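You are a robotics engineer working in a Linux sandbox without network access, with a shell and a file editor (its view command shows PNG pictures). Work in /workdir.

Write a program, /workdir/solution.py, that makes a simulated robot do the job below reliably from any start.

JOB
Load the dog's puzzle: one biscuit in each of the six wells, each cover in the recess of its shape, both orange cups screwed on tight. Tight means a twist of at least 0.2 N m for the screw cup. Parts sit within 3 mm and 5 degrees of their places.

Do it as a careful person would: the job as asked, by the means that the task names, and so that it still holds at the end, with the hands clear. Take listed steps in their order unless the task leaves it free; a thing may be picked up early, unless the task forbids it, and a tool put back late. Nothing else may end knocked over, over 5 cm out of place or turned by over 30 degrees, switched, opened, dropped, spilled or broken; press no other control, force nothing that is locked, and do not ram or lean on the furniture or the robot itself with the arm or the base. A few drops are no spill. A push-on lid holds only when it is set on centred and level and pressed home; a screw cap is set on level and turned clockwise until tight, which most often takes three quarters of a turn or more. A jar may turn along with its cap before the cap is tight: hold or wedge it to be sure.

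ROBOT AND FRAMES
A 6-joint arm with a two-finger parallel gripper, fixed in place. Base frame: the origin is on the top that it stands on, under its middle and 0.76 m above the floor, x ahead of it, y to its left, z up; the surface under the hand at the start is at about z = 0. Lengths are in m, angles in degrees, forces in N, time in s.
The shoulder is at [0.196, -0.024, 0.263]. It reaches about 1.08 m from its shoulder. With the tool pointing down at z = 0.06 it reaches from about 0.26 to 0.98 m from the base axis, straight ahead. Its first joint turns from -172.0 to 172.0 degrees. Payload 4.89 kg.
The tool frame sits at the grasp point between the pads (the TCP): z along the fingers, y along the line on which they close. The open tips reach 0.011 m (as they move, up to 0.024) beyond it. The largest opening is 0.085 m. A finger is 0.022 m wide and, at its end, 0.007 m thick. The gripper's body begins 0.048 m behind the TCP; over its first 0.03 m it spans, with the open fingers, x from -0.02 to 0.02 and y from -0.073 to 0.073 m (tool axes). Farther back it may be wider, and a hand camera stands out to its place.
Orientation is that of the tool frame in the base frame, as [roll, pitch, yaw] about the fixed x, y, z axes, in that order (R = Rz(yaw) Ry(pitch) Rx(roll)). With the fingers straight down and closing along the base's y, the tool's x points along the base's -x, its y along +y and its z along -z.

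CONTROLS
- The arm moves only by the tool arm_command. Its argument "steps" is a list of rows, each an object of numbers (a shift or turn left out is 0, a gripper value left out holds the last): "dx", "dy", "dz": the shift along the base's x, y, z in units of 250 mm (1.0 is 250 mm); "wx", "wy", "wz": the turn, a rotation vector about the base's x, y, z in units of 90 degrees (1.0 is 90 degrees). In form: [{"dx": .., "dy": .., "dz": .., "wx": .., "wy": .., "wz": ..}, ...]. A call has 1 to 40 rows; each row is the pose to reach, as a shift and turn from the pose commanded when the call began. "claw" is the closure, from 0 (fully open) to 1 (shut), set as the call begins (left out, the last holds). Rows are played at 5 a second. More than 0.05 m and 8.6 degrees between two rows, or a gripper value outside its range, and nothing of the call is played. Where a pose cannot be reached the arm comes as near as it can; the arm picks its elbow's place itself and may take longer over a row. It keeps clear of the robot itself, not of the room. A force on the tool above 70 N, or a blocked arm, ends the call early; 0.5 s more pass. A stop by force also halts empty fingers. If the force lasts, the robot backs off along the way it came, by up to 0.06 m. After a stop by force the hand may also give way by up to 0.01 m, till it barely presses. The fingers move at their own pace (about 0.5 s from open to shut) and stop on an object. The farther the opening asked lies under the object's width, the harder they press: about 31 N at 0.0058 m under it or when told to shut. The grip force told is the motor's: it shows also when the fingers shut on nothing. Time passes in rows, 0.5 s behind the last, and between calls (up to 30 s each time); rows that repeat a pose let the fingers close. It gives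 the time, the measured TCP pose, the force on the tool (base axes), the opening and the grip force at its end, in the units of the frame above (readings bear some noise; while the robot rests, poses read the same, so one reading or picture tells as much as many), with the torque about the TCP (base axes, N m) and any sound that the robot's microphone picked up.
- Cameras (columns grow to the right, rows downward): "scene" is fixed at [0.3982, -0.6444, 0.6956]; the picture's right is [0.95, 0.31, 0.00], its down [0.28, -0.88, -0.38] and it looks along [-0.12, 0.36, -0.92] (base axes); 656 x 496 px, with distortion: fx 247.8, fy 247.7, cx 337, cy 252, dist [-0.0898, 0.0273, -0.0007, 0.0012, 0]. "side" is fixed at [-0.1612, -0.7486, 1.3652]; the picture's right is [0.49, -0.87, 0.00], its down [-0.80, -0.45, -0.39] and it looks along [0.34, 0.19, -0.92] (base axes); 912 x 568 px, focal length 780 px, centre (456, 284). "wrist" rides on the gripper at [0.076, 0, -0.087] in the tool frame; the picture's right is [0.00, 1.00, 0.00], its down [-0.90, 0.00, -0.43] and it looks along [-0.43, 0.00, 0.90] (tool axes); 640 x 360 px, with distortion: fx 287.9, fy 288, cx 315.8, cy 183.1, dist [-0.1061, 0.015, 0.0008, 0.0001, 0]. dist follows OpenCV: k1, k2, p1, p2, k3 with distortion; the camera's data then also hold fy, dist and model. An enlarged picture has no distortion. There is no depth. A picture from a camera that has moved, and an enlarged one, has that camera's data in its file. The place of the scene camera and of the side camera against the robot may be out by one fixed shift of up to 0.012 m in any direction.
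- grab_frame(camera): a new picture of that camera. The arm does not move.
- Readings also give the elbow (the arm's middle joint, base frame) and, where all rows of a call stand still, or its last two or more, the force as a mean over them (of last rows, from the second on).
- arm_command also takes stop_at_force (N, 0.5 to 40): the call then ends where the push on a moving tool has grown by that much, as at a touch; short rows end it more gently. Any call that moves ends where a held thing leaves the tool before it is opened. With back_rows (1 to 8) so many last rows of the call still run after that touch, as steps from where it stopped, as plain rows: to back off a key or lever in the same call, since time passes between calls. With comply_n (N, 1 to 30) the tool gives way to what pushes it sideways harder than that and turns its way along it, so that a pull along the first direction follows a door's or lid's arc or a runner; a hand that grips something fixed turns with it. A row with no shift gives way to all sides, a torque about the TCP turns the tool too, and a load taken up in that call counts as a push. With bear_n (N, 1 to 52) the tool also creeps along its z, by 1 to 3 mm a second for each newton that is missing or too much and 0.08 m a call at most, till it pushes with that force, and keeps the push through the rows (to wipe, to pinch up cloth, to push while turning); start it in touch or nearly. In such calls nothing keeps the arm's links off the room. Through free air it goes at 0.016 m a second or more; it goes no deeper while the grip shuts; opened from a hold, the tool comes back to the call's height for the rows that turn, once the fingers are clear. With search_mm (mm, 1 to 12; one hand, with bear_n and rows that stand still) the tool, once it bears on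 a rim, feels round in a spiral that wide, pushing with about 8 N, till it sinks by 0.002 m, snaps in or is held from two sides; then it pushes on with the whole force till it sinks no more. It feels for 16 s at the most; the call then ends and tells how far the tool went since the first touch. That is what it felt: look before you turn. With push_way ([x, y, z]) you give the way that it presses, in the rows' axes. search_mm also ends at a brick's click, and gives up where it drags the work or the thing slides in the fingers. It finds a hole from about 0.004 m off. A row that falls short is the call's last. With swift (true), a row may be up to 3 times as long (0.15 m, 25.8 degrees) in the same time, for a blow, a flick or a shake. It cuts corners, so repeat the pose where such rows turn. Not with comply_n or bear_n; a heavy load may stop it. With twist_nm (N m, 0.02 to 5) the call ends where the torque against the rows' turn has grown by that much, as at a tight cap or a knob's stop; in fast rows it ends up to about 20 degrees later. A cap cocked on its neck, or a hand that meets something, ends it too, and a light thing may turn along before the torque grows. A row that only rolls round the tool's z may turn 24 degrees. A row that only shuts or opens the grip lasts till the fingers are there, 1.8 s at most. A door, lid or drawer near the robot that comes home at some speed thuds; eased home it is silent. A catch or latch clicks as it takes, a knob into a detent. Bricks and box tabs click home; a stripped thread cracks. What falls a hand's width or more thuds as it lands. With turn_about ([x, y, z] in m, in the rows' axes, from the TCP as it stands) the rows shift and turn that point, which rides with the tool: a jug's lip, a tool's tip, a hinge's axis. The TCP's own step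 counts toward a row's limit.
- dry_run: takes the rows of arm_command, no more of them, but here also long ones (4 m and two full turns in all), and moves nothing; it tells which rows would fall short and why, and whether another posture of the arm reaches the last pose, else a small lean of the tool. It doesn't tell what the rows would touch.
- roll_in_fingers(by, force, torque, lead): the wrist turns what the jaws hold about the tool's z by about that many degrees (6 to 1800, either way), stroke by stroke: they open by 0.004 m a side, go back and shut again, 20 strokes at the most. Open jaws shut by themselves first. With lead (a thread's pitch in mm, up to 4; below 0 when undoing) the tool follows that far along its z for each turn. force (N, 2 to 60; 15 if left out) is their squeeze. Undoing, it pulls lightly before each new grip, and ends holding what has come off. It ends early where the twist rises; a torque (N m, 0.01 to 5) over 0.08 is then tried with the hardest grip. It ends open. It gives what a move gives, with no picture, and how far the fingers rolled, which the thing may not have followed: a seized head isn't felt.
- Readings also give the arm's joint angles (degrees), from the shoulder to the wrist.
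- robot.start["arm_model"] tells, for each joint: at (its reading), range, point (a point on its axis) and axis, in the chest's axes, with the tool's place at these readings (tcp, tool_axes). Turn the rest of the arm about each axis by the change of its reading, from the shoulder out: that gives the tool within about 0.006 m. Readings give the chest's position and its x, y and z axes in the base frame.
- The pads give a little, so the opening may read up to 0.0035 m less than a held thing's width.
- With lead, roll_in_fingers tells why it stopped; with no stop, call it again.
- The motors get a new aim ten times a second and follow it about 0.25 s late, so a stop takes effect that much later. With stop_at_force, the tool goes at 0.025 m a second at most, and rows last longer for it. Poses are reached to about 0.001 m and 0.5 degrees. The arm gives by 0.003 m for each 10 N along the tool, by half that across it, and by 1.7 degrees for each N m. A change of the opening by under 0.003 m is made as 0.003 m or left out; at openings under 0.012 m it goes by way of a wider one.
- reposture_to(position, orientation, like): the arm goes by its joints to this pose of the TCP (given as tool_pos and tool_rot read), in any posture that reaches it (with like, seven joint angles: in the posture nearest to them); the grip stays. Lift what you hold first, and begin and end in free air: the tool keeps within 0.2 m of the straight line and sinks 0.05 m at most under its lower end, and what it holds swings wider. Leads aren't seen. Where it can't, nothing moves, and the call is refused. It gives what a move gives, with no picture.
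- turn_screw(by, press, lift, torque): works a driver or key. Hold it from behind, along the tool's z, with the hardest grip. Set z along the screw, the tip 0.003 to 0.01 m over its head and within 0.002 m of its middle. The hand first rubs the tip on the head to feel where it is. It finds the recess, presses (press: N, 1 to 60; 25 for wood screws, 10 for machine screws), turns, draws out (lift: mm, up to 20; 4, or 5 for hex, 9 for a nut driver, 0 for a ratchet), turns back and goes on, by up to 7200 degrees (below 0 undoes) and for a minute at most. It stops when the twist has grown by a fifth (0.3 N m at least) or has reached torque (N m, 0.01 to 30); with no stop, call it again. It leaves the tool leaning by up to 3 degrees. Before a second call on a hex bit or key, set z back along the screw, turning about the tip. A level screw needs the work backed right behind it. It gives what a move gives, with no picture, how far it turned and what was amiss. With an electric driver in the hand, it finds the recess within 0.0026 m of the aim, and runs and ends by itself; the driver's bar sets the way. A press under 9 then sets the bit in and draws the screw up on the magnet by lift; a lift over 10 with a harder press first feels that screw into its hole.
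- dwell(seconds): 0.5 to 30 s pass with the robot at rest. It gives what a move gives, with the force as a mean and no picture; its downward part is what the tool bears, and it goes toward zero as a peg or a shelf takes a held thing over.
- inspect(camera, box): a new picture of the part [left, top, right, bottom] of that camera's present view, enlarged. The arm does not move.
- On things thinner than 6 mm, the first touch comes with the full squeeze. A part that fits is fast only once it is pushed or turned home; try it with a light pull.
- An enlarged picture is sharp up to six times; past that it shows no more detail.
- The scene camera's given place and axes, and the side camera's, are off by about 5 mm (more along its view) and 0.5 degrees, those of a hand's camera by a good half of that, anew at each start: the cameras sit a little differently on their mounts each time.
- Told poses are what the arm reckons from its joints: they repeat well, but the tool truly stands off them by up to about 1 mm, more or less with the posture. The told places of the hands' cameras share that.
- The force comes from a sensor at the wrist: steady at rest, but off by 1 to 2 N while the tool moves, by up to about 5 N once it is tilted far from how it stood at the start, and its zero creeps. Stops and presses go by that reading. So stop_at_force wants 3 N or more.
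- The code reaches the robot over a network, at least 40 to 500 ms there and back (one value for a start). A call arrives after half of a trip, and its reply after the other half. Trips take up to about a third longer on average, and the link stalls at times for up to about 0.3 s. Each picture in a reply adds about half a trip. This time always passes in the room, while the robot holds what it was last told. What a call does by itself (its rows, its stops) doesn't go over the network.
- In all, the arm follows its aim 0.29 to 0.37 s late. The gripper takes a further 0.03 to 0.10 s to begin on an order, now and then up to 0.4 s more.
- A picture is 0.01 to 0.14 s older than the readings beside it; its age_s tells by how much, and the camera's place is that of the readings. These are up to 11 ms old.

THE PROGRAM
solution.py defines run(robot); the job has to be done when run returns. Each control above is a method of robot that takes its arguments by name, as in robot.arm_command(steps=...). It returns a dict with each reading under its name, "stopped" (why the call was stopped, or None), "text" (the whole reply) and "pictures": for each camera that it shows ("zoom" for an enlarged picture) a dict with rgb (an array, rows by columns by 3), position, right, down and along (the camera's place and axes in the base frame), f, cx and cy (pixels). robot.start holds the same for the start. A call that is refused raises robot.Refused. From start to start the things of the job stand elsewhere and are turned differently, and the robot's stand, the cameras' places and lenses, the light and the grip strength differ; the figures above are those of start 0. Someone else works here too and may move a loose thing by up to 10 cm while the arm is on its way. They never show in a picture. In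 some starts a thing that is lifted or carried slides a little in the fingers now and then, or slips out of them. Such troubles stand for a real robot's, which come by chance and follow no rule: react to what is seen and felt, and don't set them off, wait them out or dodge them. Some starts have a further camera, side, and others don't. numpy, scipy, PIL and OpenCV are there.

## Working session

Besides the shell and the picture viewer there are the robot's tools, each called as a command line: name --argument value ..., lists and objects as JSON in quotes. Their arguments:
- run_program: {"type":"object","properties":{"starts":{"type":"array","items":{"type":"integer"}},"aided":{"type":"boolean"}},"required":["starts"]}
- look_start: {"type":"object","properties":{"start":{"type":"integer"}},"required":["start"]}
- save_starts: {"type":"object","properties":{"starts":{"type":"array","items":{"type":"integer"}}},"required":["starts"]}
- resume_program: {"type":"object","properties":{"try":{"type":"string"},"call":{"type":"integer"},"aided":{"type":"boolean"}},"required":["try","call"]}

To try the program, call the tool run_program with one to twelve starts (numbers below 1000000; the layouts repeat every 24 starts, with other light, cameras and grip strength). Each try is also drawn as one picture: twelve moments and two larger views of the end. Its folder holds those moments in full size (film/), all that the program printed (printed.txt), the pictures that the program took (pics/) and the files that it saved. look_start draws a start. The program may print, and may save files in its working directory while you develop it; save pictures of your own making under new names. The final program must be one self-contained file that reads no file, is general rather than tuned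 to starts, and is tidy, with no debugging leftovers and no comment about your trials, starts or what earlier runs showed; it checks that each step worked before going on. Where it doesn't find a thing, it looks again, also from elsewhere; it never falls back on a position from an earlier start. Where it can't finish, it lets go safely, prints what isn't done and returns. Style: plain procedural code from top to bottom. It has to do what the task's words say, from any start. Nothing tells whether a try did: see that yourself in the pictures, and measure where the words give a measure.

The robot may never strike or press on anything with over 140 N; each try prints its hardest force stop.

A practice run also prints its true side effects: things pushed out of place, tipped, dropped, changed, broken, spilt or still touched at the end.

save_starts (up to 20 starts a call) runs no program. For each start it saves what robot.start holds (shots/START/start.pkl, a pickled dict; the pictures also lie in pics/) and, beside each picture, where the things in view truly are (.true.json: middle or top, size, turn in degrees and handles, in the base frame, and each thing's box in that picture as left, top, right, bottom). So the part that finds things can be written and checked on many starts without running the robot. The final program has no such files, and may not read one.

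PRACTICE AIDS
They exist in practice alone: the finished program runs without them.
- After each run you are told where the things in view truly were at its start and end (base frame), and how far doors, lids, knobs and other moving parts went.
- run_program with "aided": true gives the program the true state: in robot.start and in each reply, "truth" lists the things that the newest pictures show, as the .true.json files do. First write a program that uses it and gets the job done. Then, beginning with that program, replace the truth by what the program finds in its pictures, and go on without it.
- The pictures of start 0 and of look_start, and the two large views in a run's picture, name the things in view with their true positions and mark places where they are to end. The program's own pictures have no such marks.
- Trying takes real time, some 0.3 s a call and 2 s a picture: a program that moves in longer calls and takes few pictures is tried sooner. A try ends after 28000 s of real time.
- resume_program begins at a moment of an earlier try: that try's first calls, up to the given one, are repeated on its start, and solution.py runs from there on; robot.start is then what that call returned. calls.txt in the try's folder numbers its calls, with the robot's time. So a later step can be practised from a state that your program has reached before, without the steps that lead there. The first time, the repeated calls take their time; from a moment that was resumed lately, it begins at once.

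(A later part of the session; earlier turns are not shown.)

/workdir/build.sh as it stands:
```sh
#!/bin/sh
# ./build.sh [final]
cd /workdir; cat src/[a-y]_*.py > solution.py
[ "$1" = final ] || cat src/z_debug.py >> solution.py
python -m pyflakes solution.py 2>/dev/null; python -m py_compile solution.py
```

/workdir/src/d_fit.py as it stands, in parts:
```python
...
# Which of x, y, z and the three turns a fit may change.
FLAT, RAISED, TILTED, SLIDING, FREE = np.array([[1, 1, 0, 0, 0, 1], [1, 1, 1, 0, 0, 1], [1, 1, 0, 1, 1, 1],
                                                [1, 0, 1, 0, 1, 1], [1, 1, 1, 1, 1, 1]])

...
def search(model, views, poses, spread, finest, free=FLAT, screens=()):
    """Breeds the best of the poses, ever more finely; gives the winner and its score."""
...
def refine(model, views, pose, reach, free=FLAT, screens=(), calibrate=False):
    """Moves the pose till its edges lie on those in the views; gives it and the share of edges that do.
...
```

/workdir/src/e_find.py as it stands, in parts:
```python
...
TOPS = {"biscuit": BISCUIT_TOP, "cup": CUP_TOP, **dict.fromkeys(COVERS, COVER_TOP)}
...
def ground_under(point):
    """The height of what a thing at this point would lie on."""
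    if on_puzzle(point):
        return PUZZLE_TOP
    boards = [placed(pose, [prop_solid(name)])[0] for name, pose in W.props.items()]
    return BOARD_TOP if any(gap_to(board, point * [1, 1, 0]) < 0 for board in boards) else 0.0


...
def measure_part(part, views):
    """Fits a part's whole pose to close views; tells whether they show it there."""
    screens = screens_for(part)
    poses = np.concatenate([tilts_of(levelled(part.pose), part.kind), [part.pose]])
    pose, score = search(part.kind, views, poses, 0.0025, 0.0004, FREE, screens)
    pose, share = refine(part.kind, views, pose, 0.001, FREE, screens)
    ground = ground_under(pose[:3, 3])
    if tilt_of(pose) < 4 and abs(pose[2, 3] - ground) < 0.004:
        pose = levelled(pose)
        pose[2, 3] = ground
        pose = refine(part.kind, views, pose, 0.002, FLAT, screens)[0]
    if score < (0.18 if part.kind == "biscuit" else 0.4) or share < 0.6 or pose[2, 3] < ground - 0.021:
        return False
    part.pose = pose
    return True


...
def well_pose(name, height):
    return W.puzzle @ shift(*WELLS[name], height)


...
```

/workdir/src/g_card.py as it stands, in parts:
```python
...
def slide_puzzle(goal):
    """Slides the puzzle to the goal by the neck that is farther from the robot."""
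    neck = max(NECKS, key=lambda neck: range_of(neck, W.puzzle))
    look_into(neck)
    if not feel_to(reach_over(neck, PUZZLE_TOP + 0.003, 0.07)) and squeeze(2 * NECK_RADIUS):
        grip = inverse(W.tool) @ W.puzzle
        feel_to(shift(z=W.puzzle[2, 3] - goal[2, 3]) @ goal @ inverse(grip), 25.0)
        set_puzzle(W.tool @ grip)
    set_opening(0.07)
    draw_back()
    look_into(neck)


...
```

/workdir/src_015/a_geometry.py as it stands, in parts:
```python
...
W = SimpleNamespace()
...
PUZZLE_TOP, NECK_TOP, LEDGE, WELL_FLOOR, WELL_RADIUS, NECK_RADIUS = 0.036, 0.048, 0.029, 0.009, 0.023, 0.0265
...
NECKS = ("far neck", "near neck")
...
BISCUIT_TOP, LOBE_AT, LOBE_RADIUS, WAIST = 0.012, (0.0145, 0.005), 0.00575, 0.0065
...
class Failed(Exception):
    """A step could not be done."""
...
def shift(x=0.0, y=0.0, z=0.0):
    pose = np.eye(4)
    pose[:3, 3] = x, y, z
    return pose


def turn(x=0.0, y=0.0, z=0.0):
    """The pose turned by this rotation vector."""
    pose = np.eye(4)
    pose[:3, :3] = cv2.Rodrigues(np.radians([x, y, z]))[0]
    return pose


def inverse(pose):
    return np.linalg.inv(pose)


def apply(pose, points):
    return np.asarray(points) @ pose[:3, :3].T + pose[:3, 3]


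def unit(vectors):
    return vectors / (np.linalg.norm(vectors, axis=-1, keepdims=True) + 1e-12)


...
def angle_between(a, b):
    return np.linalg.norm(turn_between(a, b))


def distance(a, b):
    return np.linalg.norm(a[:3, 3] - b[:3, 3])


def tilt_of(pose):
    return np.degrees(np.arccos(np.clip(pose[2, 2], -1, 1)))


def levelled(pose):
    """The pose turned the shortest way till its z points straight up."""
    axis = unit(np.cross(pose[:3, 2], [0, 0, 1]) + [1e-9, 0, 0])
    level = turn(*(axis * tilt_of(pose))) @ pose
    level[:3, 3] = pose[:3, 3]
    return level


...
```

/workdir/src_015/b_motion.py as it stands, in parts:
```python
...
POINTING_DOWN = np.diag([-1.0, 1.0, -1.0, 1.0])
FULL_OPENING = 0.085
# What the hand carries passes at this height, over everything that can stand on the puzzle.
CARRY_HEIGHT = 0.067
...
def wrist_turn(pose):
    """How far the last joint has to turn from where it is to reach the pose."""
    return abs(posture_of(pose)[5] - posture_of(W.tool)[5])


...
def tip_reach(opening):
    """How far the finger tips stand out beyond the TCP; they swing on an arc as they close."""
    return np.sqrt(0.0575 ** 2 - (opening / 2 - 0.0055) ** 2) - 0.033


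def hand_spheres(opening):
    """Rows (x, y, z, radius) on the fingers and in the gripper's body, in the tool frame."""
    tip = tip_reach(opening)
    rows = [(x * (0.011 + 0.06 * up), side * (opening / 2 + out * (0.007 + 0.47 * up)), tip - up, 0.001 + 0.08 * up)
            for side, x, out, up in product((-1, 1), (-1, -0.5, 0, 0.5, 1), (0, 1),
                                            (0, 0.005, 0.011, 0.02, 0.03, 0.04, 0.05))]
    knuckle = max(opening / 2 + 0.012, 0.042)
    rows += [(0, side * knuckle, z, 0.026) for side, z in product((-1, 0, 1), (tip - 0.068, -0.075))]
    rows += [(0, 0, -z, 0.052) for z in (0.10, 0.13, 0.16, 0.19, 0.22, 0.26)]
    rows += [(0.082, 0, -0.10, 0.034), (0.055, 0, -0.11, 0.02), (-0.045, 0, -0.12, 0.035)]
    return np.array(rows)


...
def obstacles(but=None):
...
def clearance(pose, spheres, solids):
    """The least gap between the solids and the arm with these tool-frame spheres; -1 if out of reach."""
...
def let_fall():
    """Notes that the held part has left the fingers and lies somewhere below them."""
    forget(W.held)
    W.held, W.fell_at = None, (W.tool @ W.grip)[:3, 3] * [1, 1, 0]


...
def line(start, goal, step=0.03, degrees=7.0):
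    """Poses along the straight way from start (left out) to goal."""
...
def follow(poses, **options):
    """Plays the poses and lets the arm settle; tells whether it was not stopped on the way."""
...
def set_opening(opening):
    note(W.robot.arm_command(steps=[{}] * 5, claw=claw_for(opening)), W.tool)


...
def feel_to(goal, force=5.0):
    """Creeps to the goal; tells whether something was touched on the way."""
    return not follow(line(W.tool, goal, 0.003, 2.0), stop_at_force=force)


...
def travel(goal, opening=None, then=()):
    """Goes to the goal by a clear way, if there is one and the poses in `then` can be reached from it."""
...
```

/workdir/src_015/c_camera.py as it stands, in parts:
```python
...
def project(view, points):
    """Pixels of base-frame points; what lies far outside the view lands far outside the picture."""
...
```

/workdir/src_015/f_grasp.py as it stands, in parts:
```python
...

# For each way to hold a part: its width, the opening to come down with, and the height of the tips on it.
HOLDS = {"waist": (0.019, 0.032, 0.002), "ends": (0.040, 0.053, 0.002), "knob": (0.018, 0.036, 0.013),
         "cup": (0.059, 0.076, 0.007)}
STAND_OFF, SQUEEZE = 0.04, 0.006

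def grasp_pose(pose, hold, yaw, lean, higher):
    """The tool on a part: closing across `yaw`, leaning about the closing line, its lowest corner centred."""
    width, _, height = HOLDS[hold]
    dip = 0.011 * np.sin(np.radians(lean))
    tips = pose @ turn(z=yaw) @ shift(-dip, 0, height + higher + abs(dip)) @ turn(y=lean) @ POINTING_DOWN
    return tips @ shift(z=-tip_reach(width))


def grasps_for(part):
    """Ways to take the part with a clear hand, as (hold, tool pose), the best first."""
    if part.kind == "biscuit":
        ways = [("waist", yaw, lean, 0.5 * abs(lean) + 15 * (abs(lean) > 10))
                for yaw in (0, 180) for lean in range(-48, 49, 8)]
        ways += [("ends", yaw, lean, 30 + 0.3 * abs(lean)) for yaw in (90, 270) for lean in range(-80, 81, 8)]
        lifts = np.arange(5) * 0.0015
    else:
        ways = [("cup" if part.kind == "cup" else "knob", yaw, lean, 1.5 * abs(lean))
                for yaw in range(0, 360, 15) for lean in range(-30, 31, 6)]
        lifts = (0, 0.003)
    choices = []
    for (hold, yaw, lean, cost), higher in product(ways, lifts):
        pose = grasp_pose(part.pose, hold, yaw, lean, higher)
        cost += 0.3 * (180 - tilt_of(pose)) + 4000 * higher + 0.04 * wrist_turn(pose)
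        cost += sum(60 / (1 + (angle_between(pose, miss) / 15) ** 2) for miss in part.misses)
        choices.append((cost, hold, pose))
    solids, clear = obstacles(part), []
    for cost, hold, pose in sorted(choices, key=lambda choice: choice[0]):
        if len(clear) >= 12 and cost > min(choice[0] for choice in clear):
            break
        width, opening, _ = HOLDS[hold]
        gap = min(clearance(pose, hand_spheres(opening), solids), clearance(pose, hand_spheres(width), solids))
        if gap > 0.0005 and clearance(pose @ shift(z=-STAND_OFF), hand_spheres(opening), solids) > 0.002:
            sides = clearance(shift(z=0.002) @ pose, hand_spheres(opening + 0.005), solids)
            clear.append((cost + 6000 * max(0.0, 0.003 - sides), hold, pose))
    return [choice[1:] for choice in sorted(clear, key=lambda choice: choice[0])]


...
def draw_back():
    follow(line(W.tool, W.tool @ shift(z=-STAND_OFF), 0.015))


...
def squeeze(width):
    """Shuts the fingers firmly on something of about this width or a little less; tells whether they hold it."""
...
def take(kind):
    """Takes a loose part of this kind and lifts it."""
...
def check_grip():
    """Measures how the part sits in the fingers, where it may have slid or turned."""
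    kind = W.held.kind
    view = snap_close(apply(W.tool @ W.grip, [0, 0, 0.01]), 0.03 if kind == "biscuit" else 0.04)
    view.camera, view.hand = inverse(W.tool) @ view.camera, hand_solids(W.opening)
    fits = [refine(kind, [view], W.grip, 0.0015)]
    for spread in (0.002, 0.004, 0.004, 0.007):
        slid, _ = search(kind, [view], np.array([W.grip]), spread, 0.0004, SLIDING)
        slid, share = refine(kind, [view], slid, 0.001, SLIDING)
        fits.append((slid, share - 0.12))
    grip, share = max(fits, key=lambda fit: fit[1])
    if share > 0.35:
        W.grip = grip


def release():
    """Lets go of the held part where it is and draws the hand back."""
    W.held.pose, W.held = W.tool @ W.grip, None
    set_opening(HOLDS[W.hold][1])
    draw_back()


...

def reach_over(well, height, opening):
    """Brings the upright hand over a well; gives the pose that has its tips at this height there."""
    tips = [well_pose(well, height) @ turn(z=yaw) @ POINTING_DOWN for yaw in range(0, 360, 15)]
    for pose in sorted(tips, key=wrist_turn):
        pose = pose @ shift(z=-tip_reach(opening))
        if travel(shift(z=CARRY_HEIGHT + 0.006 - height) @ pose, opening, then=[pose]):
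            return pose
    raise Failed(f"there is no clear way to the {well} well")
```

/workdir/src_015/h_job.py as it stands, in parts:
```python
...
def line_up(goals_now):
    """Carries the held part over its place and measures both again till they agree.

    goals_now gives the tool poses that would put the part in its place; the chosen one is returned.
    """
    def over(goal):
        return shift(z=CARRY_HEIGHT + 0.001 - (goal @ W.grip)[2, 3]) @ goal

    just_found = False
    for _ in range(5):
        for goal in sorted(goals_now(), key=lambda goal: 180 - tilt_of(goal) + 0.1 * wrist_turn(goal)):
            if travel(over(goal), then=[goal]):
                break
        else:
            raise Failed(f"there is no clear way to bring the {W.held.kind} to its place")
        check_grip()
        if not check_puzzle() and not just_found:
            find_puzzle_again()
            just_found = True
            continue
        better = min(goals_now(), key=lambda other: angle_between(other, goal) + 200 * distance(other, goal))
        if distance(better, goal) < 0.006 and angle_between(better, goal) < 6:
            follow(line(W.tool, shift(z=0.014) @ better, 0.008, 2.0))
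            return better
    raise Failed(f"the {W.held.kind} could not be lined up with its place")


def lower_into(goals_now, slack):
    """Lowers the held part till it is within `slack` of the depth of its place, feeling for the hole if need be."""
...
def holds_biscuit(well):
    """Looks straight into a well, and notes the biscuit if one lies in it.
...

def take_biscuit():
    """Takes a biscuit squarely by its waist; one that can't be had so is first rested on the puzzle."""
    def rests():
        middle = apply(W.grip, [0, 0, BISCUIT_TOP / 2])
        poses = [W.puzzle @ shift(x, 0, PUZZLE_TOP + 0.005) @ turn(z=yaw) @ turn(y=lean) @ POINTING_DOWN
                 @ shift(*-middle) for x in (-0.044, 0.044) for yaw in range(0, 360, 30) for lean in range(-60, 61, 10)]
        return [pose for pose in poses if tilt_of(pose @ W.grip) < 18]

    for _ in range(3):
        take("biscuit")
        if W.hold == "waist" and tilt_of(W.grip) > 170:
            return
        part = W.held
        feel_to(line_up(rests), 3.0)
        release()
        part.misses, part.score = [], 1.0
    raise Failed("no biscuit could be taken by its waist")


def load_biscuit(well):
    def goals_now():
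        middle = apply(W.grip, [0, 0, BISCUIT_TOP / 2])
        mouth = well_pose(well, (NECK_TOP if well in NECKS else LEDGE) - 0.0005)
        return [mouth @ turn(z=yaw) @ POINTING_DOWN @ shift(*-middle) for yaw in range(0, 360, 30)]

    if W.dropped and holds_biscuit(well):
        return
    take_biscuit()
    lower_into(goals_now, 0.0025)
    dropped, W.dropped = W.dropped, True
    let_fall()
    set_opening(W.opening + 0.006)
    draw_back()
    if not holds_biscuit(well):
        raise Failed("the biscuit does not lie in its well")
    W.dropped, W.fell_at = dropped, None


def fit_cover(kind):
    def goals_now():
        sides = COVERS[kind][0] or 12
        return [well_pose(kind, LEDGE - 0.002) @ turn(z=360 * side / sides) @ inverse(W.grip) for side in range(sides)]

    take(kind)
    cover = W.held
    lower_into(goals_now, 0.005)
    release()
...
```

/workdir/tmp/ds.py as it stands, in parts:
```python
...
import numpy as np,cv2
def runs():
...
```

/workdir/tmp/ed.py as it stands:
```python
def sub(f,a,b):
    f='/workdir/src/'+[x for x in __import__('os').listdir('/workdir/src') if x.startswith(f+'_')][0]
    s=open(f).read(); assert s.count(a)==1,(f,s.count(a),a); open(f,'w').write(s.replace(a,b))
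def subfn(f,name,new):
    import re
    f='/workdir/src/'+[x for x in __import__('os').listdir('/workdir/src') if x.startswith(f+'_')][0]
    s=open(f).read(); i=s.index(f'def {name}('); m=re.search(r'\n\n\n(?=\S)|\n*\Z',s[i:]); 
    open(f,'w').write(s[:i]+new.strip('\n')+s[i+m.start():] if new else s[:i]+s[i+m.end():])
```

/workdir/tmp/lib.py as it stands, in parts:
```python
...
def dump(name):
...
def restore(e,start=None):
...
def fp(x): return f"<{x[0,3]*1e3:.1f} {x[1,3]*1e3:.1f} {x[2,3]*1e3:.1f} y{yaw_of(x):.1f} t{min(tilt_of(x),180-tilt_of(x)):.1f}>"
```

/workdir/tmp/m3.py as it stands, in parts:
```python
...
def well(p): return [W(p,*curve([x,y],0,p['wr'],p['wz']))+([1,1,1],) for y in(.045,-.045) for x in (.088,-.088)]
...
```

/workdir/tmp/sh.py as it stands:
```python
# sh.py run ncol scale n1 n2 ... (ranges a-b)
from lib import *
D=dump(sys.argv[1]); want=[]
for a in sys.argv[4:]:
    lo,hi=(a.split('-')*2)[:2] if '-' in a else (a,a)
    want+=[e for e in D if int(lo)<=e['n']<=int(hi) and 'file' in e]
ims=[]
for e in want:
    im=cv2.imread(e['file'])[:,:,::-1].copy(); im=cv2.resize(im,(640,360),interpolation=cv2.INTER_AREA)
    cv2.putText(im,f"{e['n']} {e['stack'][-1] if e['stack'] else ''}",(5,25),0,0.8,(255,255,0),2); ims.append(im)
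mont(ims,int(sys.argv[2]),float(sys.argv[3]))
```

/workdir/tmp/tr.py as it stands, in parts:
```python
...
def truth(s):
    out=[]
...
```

```bash
cd /workdir; grep -n -A14 'slide_puzzle' runs/015_start75/log.txt | cut -c1-260 | head -120
```

```text
108: [136s #83] slide_puzzle <438.2 123.5 0.3 y136.4 t0.0>
109-  look_at True [-21.    0.3   0.1   9.6  11.6  50.1]
110-   refine puzzle (<368.4 74.1 0.3 y141.3 t0.0>,0.8571)
111-   refine puzzle (<368.3 74.0 -0.1 y141.3 t0.0>,0.8571)
112-  feel_to False goal <396.5 109.2 55.2 y126.3 t0.0> at <396.5 109.2 55.2 y126.3 t0.0> F [0.2, -0.6, -0.3]
113-   !! #90 arm_command tool_pos: [0.3962, 0.1089, 0.0564] mean force: [-0.68, -0.23, 3.8] moment: [-0.55, 1.27, -0.21] opening: 0.0522 grasp_force: 25.7 stops so far: 1, the hardest at 70 N stopped in row 2: the force on the tool passed its limit at 70 N (t
114-   FAILED set_opening the hand met something hard
115- !! #91 arm_command tool_pos: [0.397, 0.1094, 0.0908] mean force: [0.32, -0.55, -2.43] moment: [0.09, 0.06, 0.0] opening: 0.0455 grasp_force: 0.0 stops so far: 1, the hardest at 70 N stopped in row 5: the held thing left the tool; the commanded pose is now
116: [149s #91] slide_puzzle <438.3 124.0 -0.1 y136.3 t0.0>
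117-  look_at True [-21.    0.3   0.1   9.6  11.6  50.1]
118-   refine puzzle (<370.0 80.4 -0.1 y142.1 t0.0>,0.8621)
119-   refine puzzle (<370.1 80.4 0.3 y142.0 t0.0>,0.8621)
120-  look_at True [-19.6   0.3   0.1   9.5  11.7  50.5]
121-   refine puzzle (<370.4 80.4 0.3 y142.1 t0.0>,0.8571)
122-   refine puzzle (<370.4 80.4 0.1 y142.1 t0.0>,0.8571)
123-  feel_to False goal <398.0 115.9 55.4 y127.1 t0.0> at <398.0 115.9 55.4 y127.1 t0.0> F [0.4, -0.9, -0.3]
124-   !! #101 arm_command tool_pos: [0.3983, 0.1161, 0.0568] mean force: [-0.19, -0.63, 3.25] moment: [0.01, 0.14, 0.0] opening: 0.0525 grasp_force: 0.0 stops so far: 2, the hardest at 70 N stopped in row 1: the force on the tool passed its limit at 70 N (the
125-   FAILED set_opening the hand met something hard
126: [164s #102] slide_puzzle <420.4 140.4 0.1 y132.1 t0.0>
127-  look_at True [-19.6   0.3   0.1   9.5  11.7  50.5]
128-   refine puzzle (<370.2 80.7 0.1 y142.2 t0.0>,0.8571)
129-   refine puzzle (<370.2 80.7 0.1 y142.2 t0.0>,0.8571)
130-  feel_to False goal <397.7 116.2 55.4 y127.2 t0.0> at <397.7 116.2 55.4 y127.2 t0.0> F [0.1, -0.2, -0.4]
131-   !! #109 arm_command tool_pos: [0.3974, 0.117, 0.0568] mean force: [-2.36, 0.05, 6.34] moment: [0.19, 0.01, 0.12] opening: 0.0522 grasp_force: 23.2 stops so far: 3, the hardest at 70 N stopped in row 2: the force on the tool passed its limit at 70 N (the
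132-   FAILED set_opening the hand met something hard
133- !! #110 arm_command tool_pos: [0.397, 0.1174, 0.0905] mean force: [0.23, -0.22, -2.22] moment: [0.07, 0.03, 0.0] opening: 0.0455 grasp_force: 0.0 stops so far: 3, the hardest at 70 N stopped in row 5: the held thing left the tool; the commanded pose is no
134: [178s #110] slide_puzzle <420.2 140.7 0.1 y132.2 t0.0>
135-  look_at True [-19.6   0.3   0.1   9.5  11.7  50.5]
136-   refine puzzle (<369.9 87.5 0.1 y145.1 t0.0>,0.8681)
137-   refine puzzle (<369.9 87.5 -0.0 y145.1 t0.0>,0.8696)
138-  look_at True [-18.2   0.3   0.1   9.5  11.7  50.5]
139-   refine puzzle (<370.1 87.9 -0.0 y145.1 t0.0>,0.8588)
140-   refine puzzle (<370.1 87.9 -0.0 y145.1 t0.0>,0.8588)
141-  feel_to False goal <395.9 124.8 55.3 y130.1 t0.0> at <395.9 124.8 55.3 y130.1 t0.0> F [0.1, -0.6, 0.0]
142-   !! #120 arm_command tool_pos: [0.3965, 0.1251, 0.0566] mean force: [-1.29, -0.41, 4.06] moment: [0.13, -0.05, -0.19] opening: 0.0522 grasp_force: 24.6 stops so far: 4, the hardest at 70 N stopped in row 1: the force on the tool passed its limit at 70 N 
143-   FAILED set_opening the hand met something hard
144- !! #121 arm_command tool_pos: [0.3967, 0.1252, 0.0899] mean force: [0.43, -0.01, -2.82] moment: [0.06, 0.05, 0.0] opening: 0.0455 grasp_force: 0.1 stops so far: 4, the hardest at 70 N stopped in row 5: the held thing left the tool; the commanded pose is n
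145: [194s #121] slide_puzzle <430.1 127.9 -0.0 y130.1 t0.0>
146-  look_at True [-18.1   0.3   0.1   9.5  11.7  50.6]
147-   refine puzzle (<371.7 94.8 -0.0 y146.4 t0.0>,0.8696)
148-   refine puzzle (<371.7 94.8 0.0 y146.4 t0.0>,0.8696)
149-  look_at True [-16.7   0.3   0.1   9.4  11.7  50.9]
150-   refine puzzle (<371.5 94.9 0.0 y146.4 t0.0>,0.8588)
151-   refine puzzle (<371.5 94.9 -0.1 y146.4 t0.0>,0.8588)
152-  feel_to False goal <396.4 132.4 55.2 y131.4 t0.0> at <396.4 132.4 55.2 y131.4 t0.0> F [0.2, -0.1, -0.4]
153-   !! #131 arm_command tool_pos: [0.3966, 0.1319, 0.0568] mean force: [-1.11, 0.0, 4.25] moment: [-0.01, 0.03, 0.15] opening: 0.0522 grasp_force: 24.6 stops so far: 5, the hardest at 70 N stopped in row 1: the force on the tool passed its limit at 70 N (th
154-   FAILED set_opening the hand met something hard
155- !! #132 arm_command tool_pos: [0.3965, 0.1321, 0.0904] mean force: [-0.12, -0.01, -2.01] moment: [0.05, 0.04, 0.0] opening: 0.0455 grasp_force: 0.0 stops so far: 5, the hardest at 70 N stopped in row 5: the held thing left the tool; the commanded pose is 
156: [208s #132] slide_puzzle <421.5 124.9 -0.1 y126.4 t0.0>
157-  look_at True [-16.7   0.3   0.1   9.4  11.7  50.9]
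158-   refine puzzle (<371.7 97.2 -0.1 y147.9 t0.0>,0.5114)
159-   refine puzzle (<370.7 98.3 4.2 y147.5 t0.0>,0.8588)
160-  [212s #135] find_puzzle_again
161-   look_at True [-25.1   0.3   0.3  10.2  11.1  46.9]
162-   search puzzle sketch (v138) (<371.7 100.7 0.0 y147.3 t0.0>,0.6474)
163-   search puzzle (v138) (<370.7 99.6 0.0 y147.4 t0.0>,0.6717)
164-   search puzzle (v138) (<370.9 100.5 0.0 y-30.6 t0.0>,0.1576)
165-   refine puzzle (<371.2 99.2 0.0 y147.6 t0.0>,0.7661)
166-  look_at True [-15.8   0.3   0.1   9.4  11.8  51. ]
167-   refine puzzle (<370.2 97.4 0.0 y148.0 t0.0>,0.4286)
168-   refine puzzle (<370.7 98.3 4.3 y147.5 t0.0>,0.8554)
169-  [219s #141] find_puzzle_again
170-   look_at True [-24.3   0.3   0.3  10.2  11.1  47.1]
--
184:  FAILED slide_puzzle the well could not be looked into
185: [231s #150] slide_puzzle <421.1 128.9 0.0 y127.6 t0.0>
186-  look_at True [-15.9   0.3   0.1   9.4  11.8  51. ]
187-   refine puzzle (<370.1 97.4 0.0 y148.1 t0.0>,0.4096)
188-   refine puzzle (<370.8 98.3 4.5 y147.6 t0.0>,0.8554)
189-  [235s #153] find_puzzle_again
190-   look_at True [-24.3   0.3   0.3  10.2  11.1  47. ]
191-   search puzzle sketch (v156) (<372.0 100.9 0.0 y147.6 t0.0>,0.6437)
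192-   search puzzle (v156) (<370.6 99.4 0.0 y147.5 t0.0>,0.6773)
193-   search puzzle (v156) (<370.3 100.5 0.0 y-30.7 t0.0>,0.1621)
194-   refine puzzle (<371.0 98.9 0.0 y147.6 t0.0>,0.7661)
195-  look_at True [-15.9   0.3   0.1   9.4  11.8  50.9]
196-   refine puzzle (<370.1 97.2 0.0 y148.1 t0.0>,0.4096)
197-   refine puzzle (<370.8 98.2 4.3 y147.6 t0.0>,0.8519)
198-  [243s #159] find_puzzle_again
199-   look_at True [-24.4   0.3   0.3  10.2  11.1  47. ]
--
213:  FAILED slide_puzzle the well could not be looked into
214- [254s #168] load_biscuit near neck
215-  [254s #168] take biscuit
216-   [254s #168] survey [  1.9 351.    0. ] 0.2
217-    look_at True [60.7  0.3  0.1  9.5 11.6 50.3]
218-    note_parts bis(1,351 0.72) bis(92,413 0.62) bis(117,169 0.57) hex(726,-157 0.79) rou(585,-128 0.78) cup(657,-84 0.78) cup(511,-89 0.77) squ(476,-184 0.76) pen(630,-1 0.76) bis(175,377 0.68)
219-    -> survey True
220-    search biscuit (v172) (<0.9 351.7 -0.6 y92.7 t3.8>,0.7704)
221-    refine biscuit (<1.5 351.3 0.8 y92.5 t0.5>,0.8235)
222-    refine biscuit (<1.5 351.2 0.0 y92.5 t0.0>,0.8235)
223-   measure_part True
224-   approach (waist,<1.5 351.2 26.4 y-87.5 t0.0>) [ 77.3   0.3   0.   -0.   -0.  -15.2]
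225-    search biscuit (v172,v175) (<0.5 351.0 -0.4 y92.6 t4.4>,0.6695)
226-    refine biscuit (<1.3 351.2 -0.3 y92.5 t0.2>,0.9032)
227-    refine biscuit (<1.4 351.1 0.0 y92.5 t0.0>,0.9032)
--
250: [294s #193] slide_puzzle <421.2 129.4 1.7 y127.3 t0.0>
251-  look_at True [  5.9   0.4   0.1  14.4  -4.2 -15.8]
252-   refine puzzle (<371.2 99.3 1.7 y147.3 t0.0>,0.78)
253-   refine puzzle (<371.1 99.3 1.6 y147.3 t0.0>,0.8515)
254-  feel_to False goal <395.4 137.2 57.0 y-167.7 t0.0> at <395.4 137.2 57.0 y-167.7 t0.0> F [0.1, -0.4, -0.1]
255-  set_opening 0.0470 -> 0.0522 24.6N
256-  feel_to True goal <458.1 155.9 60.0 y172.4 t0.9> at <403.5 138.7 57.1 y-170.9 t0.5> F [4.4, 1.9, -4.2]
257-  set_opening 0.0700 -> 0.0707 0.0N
258-  look_at True [  6.1   0.4   0.1  14.1  -4.4 -14.8]
259-   refine puzzle (<376.8 102.3 -1.1 y145.0 t0.4>,0.8163)
260-   refine puzzle (<376.4 102.6 0.1 y145.2 t0.4>,0.8763)
261- [314s #206] load_biscuit pentagon
262-  [314s #206] take biscuit
263-   [314s #206] survey [175.  376.8  10. ] 0.2
264-    look_at True [ 57.7   0.4   0.1  14.5  -3.9 -14.8]
--
283: [344s #224] slide_puzzle <426.4 112.6 0.1 y125.2 t0.4>
284-  look_at True [ 19.    0.4   0.1  -0.9 -15.  -93.3]
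285-   refine puzzle (<375.7 102.2 0.1 y145.1 t0.4>,0.8554)
286-   refine puzzle (<375.9 102.2 0.4 y145.1 t0.4>,0.8554)
287-  feel_to False goal <401.5 139.5 55.6 y-79.9 t0.4> at <401.5 139.5 55.6 y-79.9 t0.4> F [-0.3, -0.5, -0.3]
288-   !! #231 arm_command tool_pos: [0.4018, 0.1393, 0.0566] mean force: [-2.54, -0.66, 7.07] moment: [0.12, -0.16, -0.03] opening: 0.0522 grasp_force: 24.8 stops so far: 6, the hardest at 70 N stopped in row 4: the force on the tool passed its limit at 70 N 
289-   FAILED set_opening the hand met something hard
```

```bash
cd /workdir/tmp; cat > t20.py <<'E'
from lib import *
D=dump('015_start75')
for e in D:
    if 120<=e['n']<=240 and e['truth']:
        p=[t for t in e['truth'] if t['name']=='dog puzzle']
        if p: print(e['n'],e['stack'][-1],p[0]['centre'],p[0]['yaw'],p[0]['tilt'],fp(e['tool']),e['pic'].get('age_s'))
E
python t20.py; sed -n 195,204p ../runs/015_start75/calls.txt | cut -c1-400; sed -n 289,330p ../runs/015_start75/log.txt | cut -c1-250
```

```text
124 check_puzzle [0.372, 0.094, 0.024] 146.0 0 <413.4 77.2 75.2 y110.6 t15.0> 0.036
127 check_puzzle [0.372, 0.094, 0.024] 146.0 0 <415.1 85.2 75.2 y111.4 t15.0> 0.031
135 check_puzzle [0.372, 0.098, 0.027] 148.0 1 <415.0 85.5 75.4 y111.6 t15.0> 0.04
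138 find_puzzle_again [0.372, 0.098, 0.027] 148.0 1 <386.6 46.5 275.4 y106.6 t15.2> 0.021
141 check_puzzle [0.372, 0.098, 0.027] 148.0 1 <414.1 89.5 75.5 y112.3 t15.0> 0.046
144 find_puzzle_again [0.372, 0.098, 0.027] 148.0 1 <386.7 50.8 276.1 y107.9 t14.8> 0.027
147 check_puzzle [0.372, 0.098, 0.027] 148.0 1 <414.6 89.7 75.6 y112.2 t15.3> 0.045
150 find_puzzle_again [0.372, 0.098, 0.027] 148.0 1 <386.2 51.1 276.4 y107.8 t14.8> 0.05
153 check_puzzle [0.372, 0.098, 0.027] 148.0 1 <414.3 90.0 75.2 y112.0 t15.0> 0.034
156 find_puzzle_again [0.372, 0.098, 0.027] 148.0 1 <386.4 50.0 276.0 y107.5 t14.9> 0.039
159 check_puzzle [0.372, 0.098, 0.027] 148.0 1 <414.4 89.9 75.3 y112.3 t14.8> 0.023
162 find_puzzle_again [0.372, 0.098, 0.027] 148.0 1 <386.8 50.1 276.5 y107.6 t15.5> 0.045
165 check_puzzle [0.372, 0.098, 0.027] 148.0 1 <413.8 90.2 75.2 y112.4 t15.0> 0.026
168 find_puzzle_again [0.372, 0.098, 0.027] 148.0 1 <386.3 51.2 275.8 y107.7 t14.9> 0.017
171 survey [0.372, 0.098, 0.027] 148.0 1 <52.6 359.5 96.6 y-170.6 t14.9> 0.041
172 take [0.372, 0.098, 0.027] 148.0 1 <52.6 359.5 96.6 y-170.6 t14.9> 0.034
175 take [0.372, 0.098, 0.027] 148.0 1 <1.1 350.9 67.2 y-87.5 t0.0> 0.026
183 check_grip [0.372, 0.098, 0.027] 148.0 1 <395.4 137.7 93.7 y-152.3 t0.0> 0.036
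184 check_puzzle [0.372, 0.098, 0.027] 148.0 1 <395.4 137.7 93.7 y-152.3 t0.5> 0.025
191 check_puzzle [0.372, 0.098, 0.027] 148.0 1 <443.2 156.0 78.0 y-158.1 t14.8> 0.018
192 holds_biscuit [0.372, 0.098, 0.027] 148.0 1 <443.2 155.9 78.0 y-158.1 t14.8> 0.02
196 check_puzzle [0.372, 0.098, 0.027] 148.0 1 <442.3 156.6 76.8 y-157.6 t15.3> 0.035
206 check_puzzle [0.377, 0.102, 0.024] 145.0 0 <448.1 158.6 74.1 y-158.6 t14.7> 0.04
209 survey [0.377, 0.102, 0.024] 145.0 0 <189.5 425.5 106.1 y-106.7 t15.1> 0.042
210 take [0.377, 0.102, 0.024] 145.0 0 <189.5 425.4 106.1 y-106.7 t15.1> 0.045
213 take [0.377, 0.102, 0.024] 145.0 0 <173.5 377.4 76.2 y-35.8 t0.4> 0.028
227 check_puzzle [0.377, 0.102, 0.024] 145.0 0 <382.3 187.3 75.2 y-67.6 t14.9> 0.048
235 check_puzzle [0.376, 0.109, 0.027] 146.0 1 <381.5 187.5 75.7 y-67.9 t15.1> 0.031
238 find_puzzle_again [0.376, 0.109, 0.027] 146.0 1 <360.2 150.2 276.6 y-71.9 t14.8> 0.023
195 296.4 s arm_command
196 296.6 s grab_frame
197 297.0 s dry_run
198 299.4 s arm_command
199 303.1 s arm_command
200 305.1 s arm_command
201 306.9 s arm_command
202 309.0 s arm_command
203 310.9 s arm_command
204 311.1 s dry_run
   FAILED set_opening the hand met something hard
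 !! #232 arm_command tool_pos: [0.4022, 0.139, 0.0903] mean force: [0.62, -0.96, -4.82] moment: [0.09, 0.03, -0.01] opening: 0.0455 grasp_force: 0.0 stops so far: 6, the hardest at 70 N stopped in row 5: the held thing left the tool; the commanded po
 [359s #232] slide_puzzle <425.9 112.2 0.4 y125.1 t0.4>
  look_at True [ 19.    0.4   0.1  -0.9 -15.  -93.3]
   refine puzzle (<374.7 108.2 0.4 y146.1 t0.4>,0.4405)
   refine puzzle (<375.4 109.3 4.7 y145.7 t0.4>,0.8519)
  [362s #235] find_puzzle_again
   look_at True [ 14.4   0.3   0.3  -1.  -15.  -93.7]
   search puzzle sketch (v238) (<377.5 110.6 0.0 y145.9 t0.0>,0.6508)
   search puzzle (v238) (<376.3 109.2 0.0 y145.7 t0.0>,0.685)
   search puzzle (v238) (<376.2 110.4 0.0 y-32.9 t0.0>,0.165)
   refine puzzle (<376.4 108.6 0.0 y145.8 t0.0>,0.7778)
  look_at True [ 19.9   0.4   0.1  -0.9 -15.  -93.3]
   refine puzzle (<374.6 108.1 0.0 y146.0 t0.0>,0.4048)
   refine puzzle (<375.5 109.4 4.5 y145.7 t0.0>,0.8519)
  [369s #241] find_puzzle_again
   look_at True [ 15.4   0.3   0.3  -0.9 -15.  -93.7]
   search puzzle sketch (v244) (<377.0 110.4 0.0 y145.3 t0.0>,0.6352)
   search puzzle (v244) (<375.8 109.2 0.0 y145.9 t0.0>,0.6848)
   search puzzle (v244) (<376.7 110.3 0.0 y-32.9 t0.0>,0.1605)
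   refine puzzle (<376.4 108.8 0.0 y145.8 t0.0>,0.7882)
  look_at True [ 20.    0.4   0.1  -0.9 -15.  -93.3]
   refine puzzle (<374.4 108.3 0.0 y146.0 t0.0>,0.4167)
   refine puzzle (<375.4 109.6 4.7 y145.7 t0.0>,0.8519)
  [376s #247] find_puzzle_again
   look_at True [ 15.4   0.3   0.3  -0.9 -15.  -93.7]
   search puzzle sketch (v250) (<377.2 110.4 0.0 y145.5 t0.0>,0.6386)
   search puzzle (v250) (<375.7 109.3 0.0 y145.8 t0.0>,0.6838)
   search puzzle (v250) (<376.2 110.1 0.0 y-32.6 t0.0>,0.1651)
   refine puzzle (<376.3 108.5 0.0 y145.8 t0.0>,0.7941)
  FAILED slide_puzzle the well could not be looked into
 [380s #250] slide_puzzle <426.3 128.5 0.0 y130.8 t0.0>
  look_at True [ 19.9   0.4   0.1  -0.9 -15.  -93.3]
   refine puzzle (<374.4 108.3 0.0 y146.0 t0.0>,0.3976)
   refine puzzle (<375.5 109.7 4.7 y145.7 t0.0>,0.8537)
  [384s #253] find_puzzle_again
   look_at True [ 15.4   0.3   0.3  -0.9 -15.  -93.7]
   search puzzle sketch (v256) (<377.4 110.1 0.0 y146.0 t0.0>,0.645)
   search puzzle (v256) (<375.9 109.2 0.0 y145.7 t0.0>,0.6917)
   search puzzle (v256) (<376.3 110.5 0.0 y-32.5 t0.0>,0.1639)
   refine puzzle (<376.3 108.9 0.0 y145.8 t0.0>,0.7953)
  look_at True [ 20.    0.4   0.1  -0.9 -15.  -93.3]
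```

```bash
cd /workdir/tmp; python sh.py 015_start75 3 0.75 9 86 138 206 238 250; python - <<'E'
from tr import *
for t in truth(3): print(t['name'],t['centre'],t['size'],t['yaw'])
E
```

```text
dog puzzle [0.369, 0.074, 0.024] [0.28, 0.195, 0.048] 141.0
bone biscuit [0.118, 0.168, 0.006] [0.041, 0.022, 0.012] -57.0
bone biscuit [0.09, 0.41, 0.012] [0.041, 0.022, 0.012] -43.0
bone biscuit [0.175, 0.376, 0.016] [0.041, 0.022, 0.012] -35.0
bone biscuit [0.052, 0.311, 0.016] [0.041, 0.022, 0.012] -6.0
bone biscuit [0.136, 0.323, 0.016] [0.041, 0.022, 0.012] 160.0
bone biscuit [0.002, 0.35, 0.006] [0.041, 0.022, 0.012] -87.0
square cover [0.476, -0.185, 0.016] [0.056, 0.056, 0.031] 130.0
pentagon cover [0.633, 0.001, 0.026] [0.066, 0.063, 0.031] -39.0
round cover [0.587, -0.129, 0.026] [0.06, 0.06, 0.031] -146.0
hexagon cover [0.726, -0.158, 0.026] [0.066, 0.057, 0.031] -45.0
screw cup [0.511, -0.09, 0.022] [0.059, 0.059, 0.023] -45.0
screw cup [0.655, -0.087, 0.022] [0.059, 0.059, 0.023] -45.0
cover board [0.619, -0.124, 0.005] [0.3, 0.21, 0.01] -45.0
leaflet [0.585, 0.299, 0.133] [0.42, 0.193, 0.265] -43.0
```

View /workdir/tmp/a.png

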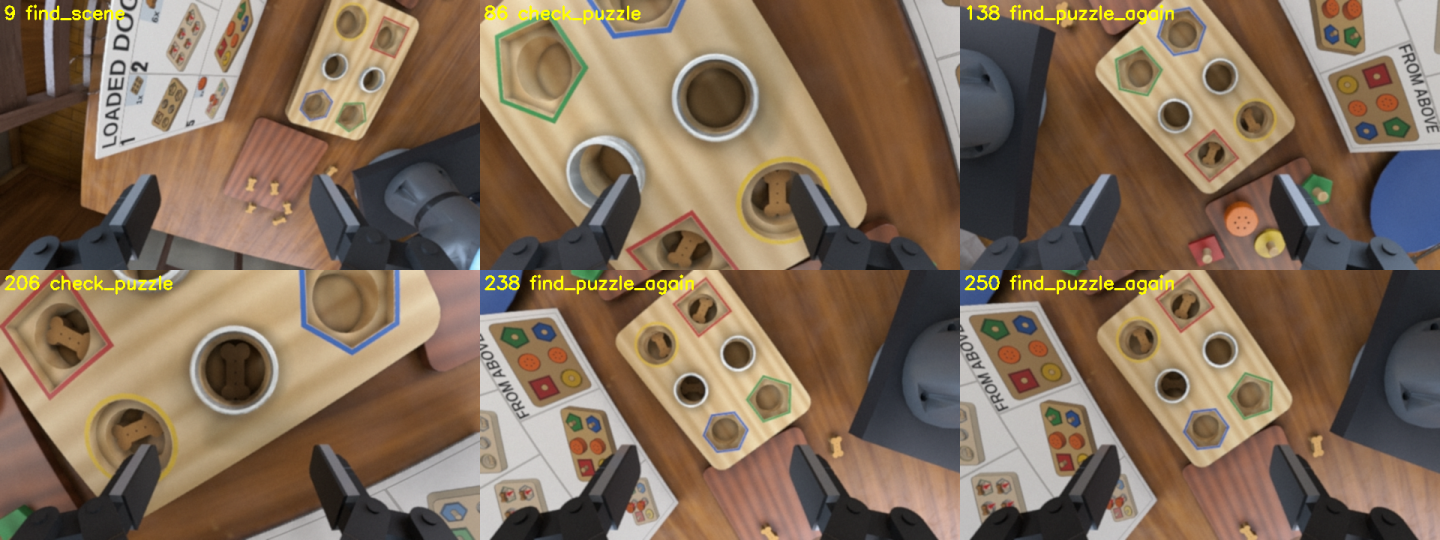

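```bash
cd /workdir/tmp; cat > e1.py <<'E'
from ed import *
sub('f','''# For each way to hold a part: its width, the opening to come down with, and the height of the tips on it.
HOLDS = {"waist": (0.019, 0.032, 0.002), "ends": (0.040, 0.053, 0.002), "knob": (0.018, 0.036, 0.013),
         "cup": (0.059, 0.076, 0.007)}''','''# For each way to hold a part: its width, the opening to come down with, and the height of the tips on it.
HOLDS = {"ends": (0.040, 0.053, 0.005), "waist": (0.019, 0.032, 0.005), "knob": (0.018, 0.036, 0.013),
         "cup": (0.059, 0.076, 0.007)}''')
sub('f','''        ways = [("waist", yaw, lean, 0.5 * abs(lean) + 15 * (abs(lean) > 10))
                for yaw in (0, 180) for lean in range(-48, 49, 8)]
        ways += [("ends", yaw, lean, 30 + 0.3 * abs(lean)) for yaw in (90, 270) for lean in range(-80, 81, 8)]
        lifts = np.arange(5) * 0.0015
''','''        # The waist is second best: a finger can wedge between the lobes.
        ways = [("ends", yaw, lean, 0.4 * abs(lean)) for yaw in (90, 270) for lean in range(-80, 81, 8)]
        ways += [("waist", yaw, lean, 35 + abs(lean)) for yaw in (0, 180) for lean in range(-48, 49, 8)]
        lifts = np.arange(5) * 0.0015
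''')
sub('f','''    for (hold, yaw, lean, cost), higher in product(ways, lifts):
        pose = grasp_pose(part.pose, hold, yaw, lean, higher)
''','''    for (hold, yaw, lean, cost), higher in product(ways, lifts):
        height = HOLDS[hold][2] + higher - (0.003 if part.kind == "biscuit" and abs(lean) > 10 else 0)
        if part.kind == "biscuit" and height > BISCUIT_TOP - 0.0035:
            continue
        pose = grasp_pose(part.pose, hold, yaw, lean, height)
''')
subfn('f','grasp_pose','''
def grasp_pose(pose, hold, yaw, lean, height):
    """The tool on a part: closing across `yaw`, leaning about the closing line, its lowest corner at this height."""
    dip = HALF_FINGER * np.sin(np.radians(lean))
    tips = pose @ turn(z=yaw) @ shift(-dip, 0, height + abs(dip)) @ turn(y=lean) @ POINTING_DOWN
    return tips @ shift(z=-tip_reach(HOLDS[hold][0]))
''')
sub('b','FULL_OPENING = 0.085\n','FULL_OPENING, HALF_FINGER = 0.085, 0.011\n')
sub('b','''    rows = [(x * (0.011 + 0.06 * up), side * (opening / 2 + out * (0.007 + 0.47 * up)), tip - up, 0.001 + 0.08 * up)
''','''    rows = [(x * (HALF_FINGER + 0.06 * up), side * (opening / 2 + out * (0.007 + 0.47 * up)), tip - up,
             0.001 + 0.08 * up)
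''')
sub('f','''    fits = [refine(kind, [view], W.grip, 0.0015)]
    for spread in (0.002, 0.004, 0.004, 0.007):
        slid, _ = search(kind, [view], np.array([W.grip]), spread, 0.0004, SLIDING)
        slid, share = refine(kind, [view], slid, 0.001, SLIDING)
        fits.append((slid, share - 0.12))
''','''    fits = [refine(kind, [view], W.grip, 0.0015)]
    for free, spread, doubt in ((ROCKING, 0.003, 0.06), (SLIDING, 0.002, 0.12), (SLIDING, 0.004, 0.12),
                                (SLIDING, 0.007, 0.12)):
        slid, _ = search(kind, [view], np.array([W.grip]), spread, 0.0004, free)
        slid, share = refine(kind, [view], slid, 0.001, free)
        fits.append((slid, share - doubt))
''')
sub('d','''FLAT, RAISED, TILTED, SLIDING, FREE = np.array([[1, 1, 0, 0, 0, 1], [1, 1, 1, 0, 0, 1], [1, 1, 0, 1, 1, 1],
                                                [1, 0, 1, 0, 1, 1], [1, 1, 1, 1, 1, 1]])''',
'''FLAT, RAISED, TILTED = np.array([[1, 1, 0, 0, 0, 1], [1, 1, 1, 0, 0, 1], [1, 1, 0, 1, 1, 1]])
ROCKING, SLIDING, FREE = np.array([[1, 0, 0, 0, 1, 1], [1, 0, 1, 0, 1, 1], [1, 1, 1, 1, 1, 1]])''')
sub('f','''        release()
    if W.tool[2, 3] < 0.09:''','''        release()
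    elif W.reply["grasp_force"] > 3:
        set_opening(W.opening + 0.015)
    if W.tool[2, 3] < 0.09:''')
subfn('f','reach_over','''
def reach_over(well, height, opening, closing=np.zeros(3)):
    """Brings the upright hand over a well; gives the pose that has its tips at this height there.

    With `closing`, the fingers are to close along that direction.
    """
    tips = [well_pose(well, height) @ turn(z=yaw) @ POINTING_DOWN for yaw in range(0, 360, 15)]
    for pose in sorted(tips, key=lambda pose: wrist_turn(pose) - 1000 * abs(pose[:3, 1] @ closing)):
        pose = pose @ shift(z=-tip_reach(opening))
        if travel(shift(z=CARRY_HEIGHT + 0.006 - height) @ pose, opening, then=[pose]):
            return pose
    raise Failed(f"there is no clear way to the {well} well")
''')
sub('g','''    if not feel_to(reach_over(neck, PUZZLE_TOP + 0.003, 0.07)) and squeeze(2 * NECK_RADIUS):
''','''    pose = reach_over(neck, PUZZLE_TOP + 0.0075, 0.07, unit((goal - W.puzzle)[:3, 3]))
    if not feel_to(pose) and squeeze(2 * NECK_RADIUS):
''')
sub('e','''    ground = ground_under(pose[:3, 3])
    if tilt_of(pose) < 4 and abs(pose[2, 3] - ground) < 0.004:
        pose = levelled(pose)
        pose[2, 3] = ground
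        pose = refine(part.kind, views, pose, 0.002, FLAT, screens)[0]
''','''    ground, top = ground_under(pose[:3, 3]), shift(z=TOPS[part.kind])
    # From above a small tilt hardly shows, so a part is taken to lie flat wherever that fits as well.
    flat = levelled(pose @ top) @ inverse(top)
    ray = views[0].camera[:3, 3] - (pose @ top)[:3, 3]
    flat, flat_share = refine(part.kind, views, shift(*(ray * (ground - flat[2, 3]) / ray[2])) @ flat, 0.002,
                              FLAT, screens)
    if flat_share > share - 0.04:
        pose, share = flat, flat_share
''')
subfn('h','take_biscuit','')
subfn('h','load_biscuit','''
def load_biscuit(well):
    def goals_now():
        """The biscuit over the middle of the well, and the finger tips just over what they are too wide for."""
        rim = NECK_TOP if well in NECKS else LEDGE if W.hold == "waist" else PUZZLE_TOP
        middle, tip = apply(W.grip, [0, 0, BISCUIT_TOP / 2]), tip_reach(W.opening)
        goals, spheres, solids = [], hand_spheres(HOLDS[W.hold][1]), obstacles()
        for yaw, lean in product(range(0, 360, 30), range(-64, 65, 8)):
            pose = turn(z=yaw) @ turn(y=lean) @ POINTING_DOWN @ shift(*-middle)
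            lowest = apply(pose, [[x, 0, tip] for x in (-HALF_FINGER, HALF_FINGER)])[:, 2].min()
            goal = well_pose(well, rim + 0.001 - lowest) @ pose
            if tilt_of(goal @ W.grip) < 36 and clearance(shift(z=0.008) @ goal, spheres, solids) > 0:
                goals.append(goal)
        return goals

    if W.dropped and holds_biscuit(well):
        return
    take("biscuit")
    lower_into(goals_now, 0.0025)
    dropped, W.dropped = W.dropped, True
    let_fall()
    set_opening(HOLDS[W.hold][1])
    draw_back()
    if not holds_biscuit(well):
        raise Failed("the biscuit does not lie in its well")
    W.dropped, W.fell_at = dropped, None
''')
sub('h','''    just_found = False
    for _ in range(5):
        for goal in sorted(goals_now(), key=lambda goal: 180 - tilt_of(goal) + 0.1 * wrist_turn(goal)):
''','''    def awkwardness(goal):
        return 180 - tilt_of(goal) + 2 * tilt_of(goal @ W.grip) + 0.1 * wrist_turn(goal)

    just_found = False
    for _ in range(5):
        for goal in sorted(goals_now(), key=awkwardness):
''')
sub('h','''        better = min(goals_now(), key=lambda other: angle_between(other, goal) + 200 * distance(other, goal))
        if distance(better, goal) < 0.006 and angle_between(better, goal) < 6:
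            follow(line(W.tool, shift(z=0.014) @ better, 0.008, 2.0))
            return better
''','''        for better in goals_now():
            if distance(better, goal) < 0.006 and angle_between(better, goal) < 5:
                follow(line(W.tool, shift(z=0.014) @ better, 0.008, 2.0))
                return better
''')
E
python e1.py; cd ..; ./build.sh; sed -n 1,60p src/f_grasp.py
```

```text
# ---------------------------------------------------------------- taking a part

# For each way to hold a part: its width, the opening to come down with, and the height of the tips on it.
HOLDS = {"ends": (0.040, 0.053, 0.005), "waist": (0.019, 0.032, 0.005), "knob": (0.018, 0.036, 0.013),
         "cup": (0.059, 0.076, 0.007)}
STAND_OFF, SQUEEZE = 0.04, 0.006


def grasp_pose(pose, hold, yaw, lean, height):
    """The tool on a part: closing across `yaw`, leaning about the closing line, its lowest corner at this height."""
    dip = HALF_FINGER * np.sin(np.radians(lean))
    tips = pose @ turn(z=yaw) @ shift(-dip, 0, height + abs(dip)) @ turn(y=lean) @ POINTING_DOWN
    return tips @ shift(z=-tip_reach(HOLDS[hold][0]))


def grasps_for(part):
    """Ways to take the part with a clear hand, as (hold, tool pose), the best first."""
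    if part.kind == "biscuit":
        # The waist is second best: a finger can wedge between the lobes.
        ways = [("ends", yaw, lean, 0.4 * abs(lean)) for yaw in (90, 270) for lean in range(-80, 81, 8)]
        ways += [("waist", yaw, lean, 35 + abs(lean)) for yaw in (0, 180) for lean in range(-48, 49, 8)]
        lifts = np.arange(5) * 0.0015
    else:
        ways = [("cup" if part.kind == "cup" else "knob", yaw, lean, 1.5 * abs(lean))
                for yaw in range(0, 360, 15) for lean in range(-30, 31, 6)]
        lifts = (0, 0.003)
    choices = []
    for (hold, yaw, lean, cost), higher in product(ways, lifts):
        height = HOLDS[hold][2] + higher - (0.003 if part.kind == "biscuit" and abs(lean) > 10 else 0)
        if part.kind == "biscuit" and height > BISCUIT_TOP - 0.0035:
            continue
        pose = grasp_pose(part.pose, hold, yaw, lean, height)
        cost += 0.3 * (180 - tilt_of(pose)) + 4000 * higher + 0.04 * wrist_turn(pose)
        cost += sum(60 / (1 + (angle_between(pose, miss) / 15) ** 2) for miss in part.misses)
        choices.append((cost, hold, pose))
    solids, clear = obstacles(part), []
    for cost, hold, pose in sorted(choices, key=lambda choice: choice[0]):
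        if len(clear) >= 12 and cost > min(choice[0] for choice in clear):
            break
        width, opening, _ = HOLDS[hold]
        gap = min(clearance(pose, hand_spheres(opening), solids), clearance(pose, hand_spheres(width), solids))
        if gap > 0.0005 and clearance(pose @ shift(z=-STAND_OFF), hand_spheres(opening), solids) > 0.002:
            sides = clearance(shift(z=0.002) @ pose, hand_spheres(opening + 0.005), solids)
            clear.append((cost + 6000 * max(0.0, 0.003 - sides), hold, pose))
    return [choice[1:] for choice in sorted(clear, key=lambda choice: choice[0])]


def approach(part):
    """Brings the open hand in front of the best grasp that the arm can reach."""
    for hold, pose in grasps_for(part)[:12]:
        if travel(pose @ shift(z=-STAND_OFF), HOLDS[hold][1], then=[pose]):
            return hold, pose
    part.misses.append(W.tool)
    raise Failed(f"there is no clear way to take the {part.kind}")


def draw_back():
    follow(line(W.tool, W.tool @ shift(z=-STAND_OFF), 0.015))
```

```bash
cd /workdir/tmp; cat > t21.py <<'E'
from lib import *
import itertools
for name in ('015_start53','015_start74'):
    D=dump(name)
    for e in D:
        if e['stack'][-1]=='take' and 'load_biscuit' in e['stack'] and 'file' in e and e['opening']>0.07:
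            v=restore(e)
            # part near the view centre
            T=[t for t in e['truth'] if t['name']=='bone biscuit']
            t=min(T,key=lambda t:np.linalg.norm(project(v,np.array(t['centre']))-v.size/2))
            p=SimpleNamespace(kind='biscuit',pose=shift(*t['centre'])@shift(z=-.006)@turn(z=t['yaw']),score=1,well=None,misses=[])
            W.parts=[q for q in W.parts if distance(q.pose,p.pose)>0.015]
            ok=measure_part(p,[v]); t0=time.time()
            g=grasps_for(p)
            print(name,e['n'],ok,fp(p.pose),t['centre'],t['tilt'],len(g),g and (g[0][0],fp(g[0][1]),round(180-tilt_of(inverse(g[0][1])@p.pose))),round(time.time()-t0,2))
E
python t21.py
```

```text
Traceback (most recent call last):
  File "/workdir/tmp/t21.py", line 6, in <module>
    if e['stack'][-1]=='take' and 'load_biscuit' in e['stack'] and 'file' in e and e['opening']>0.07:
       ~~~~~~~~~~^^^^
IndexError: list index out of range
```

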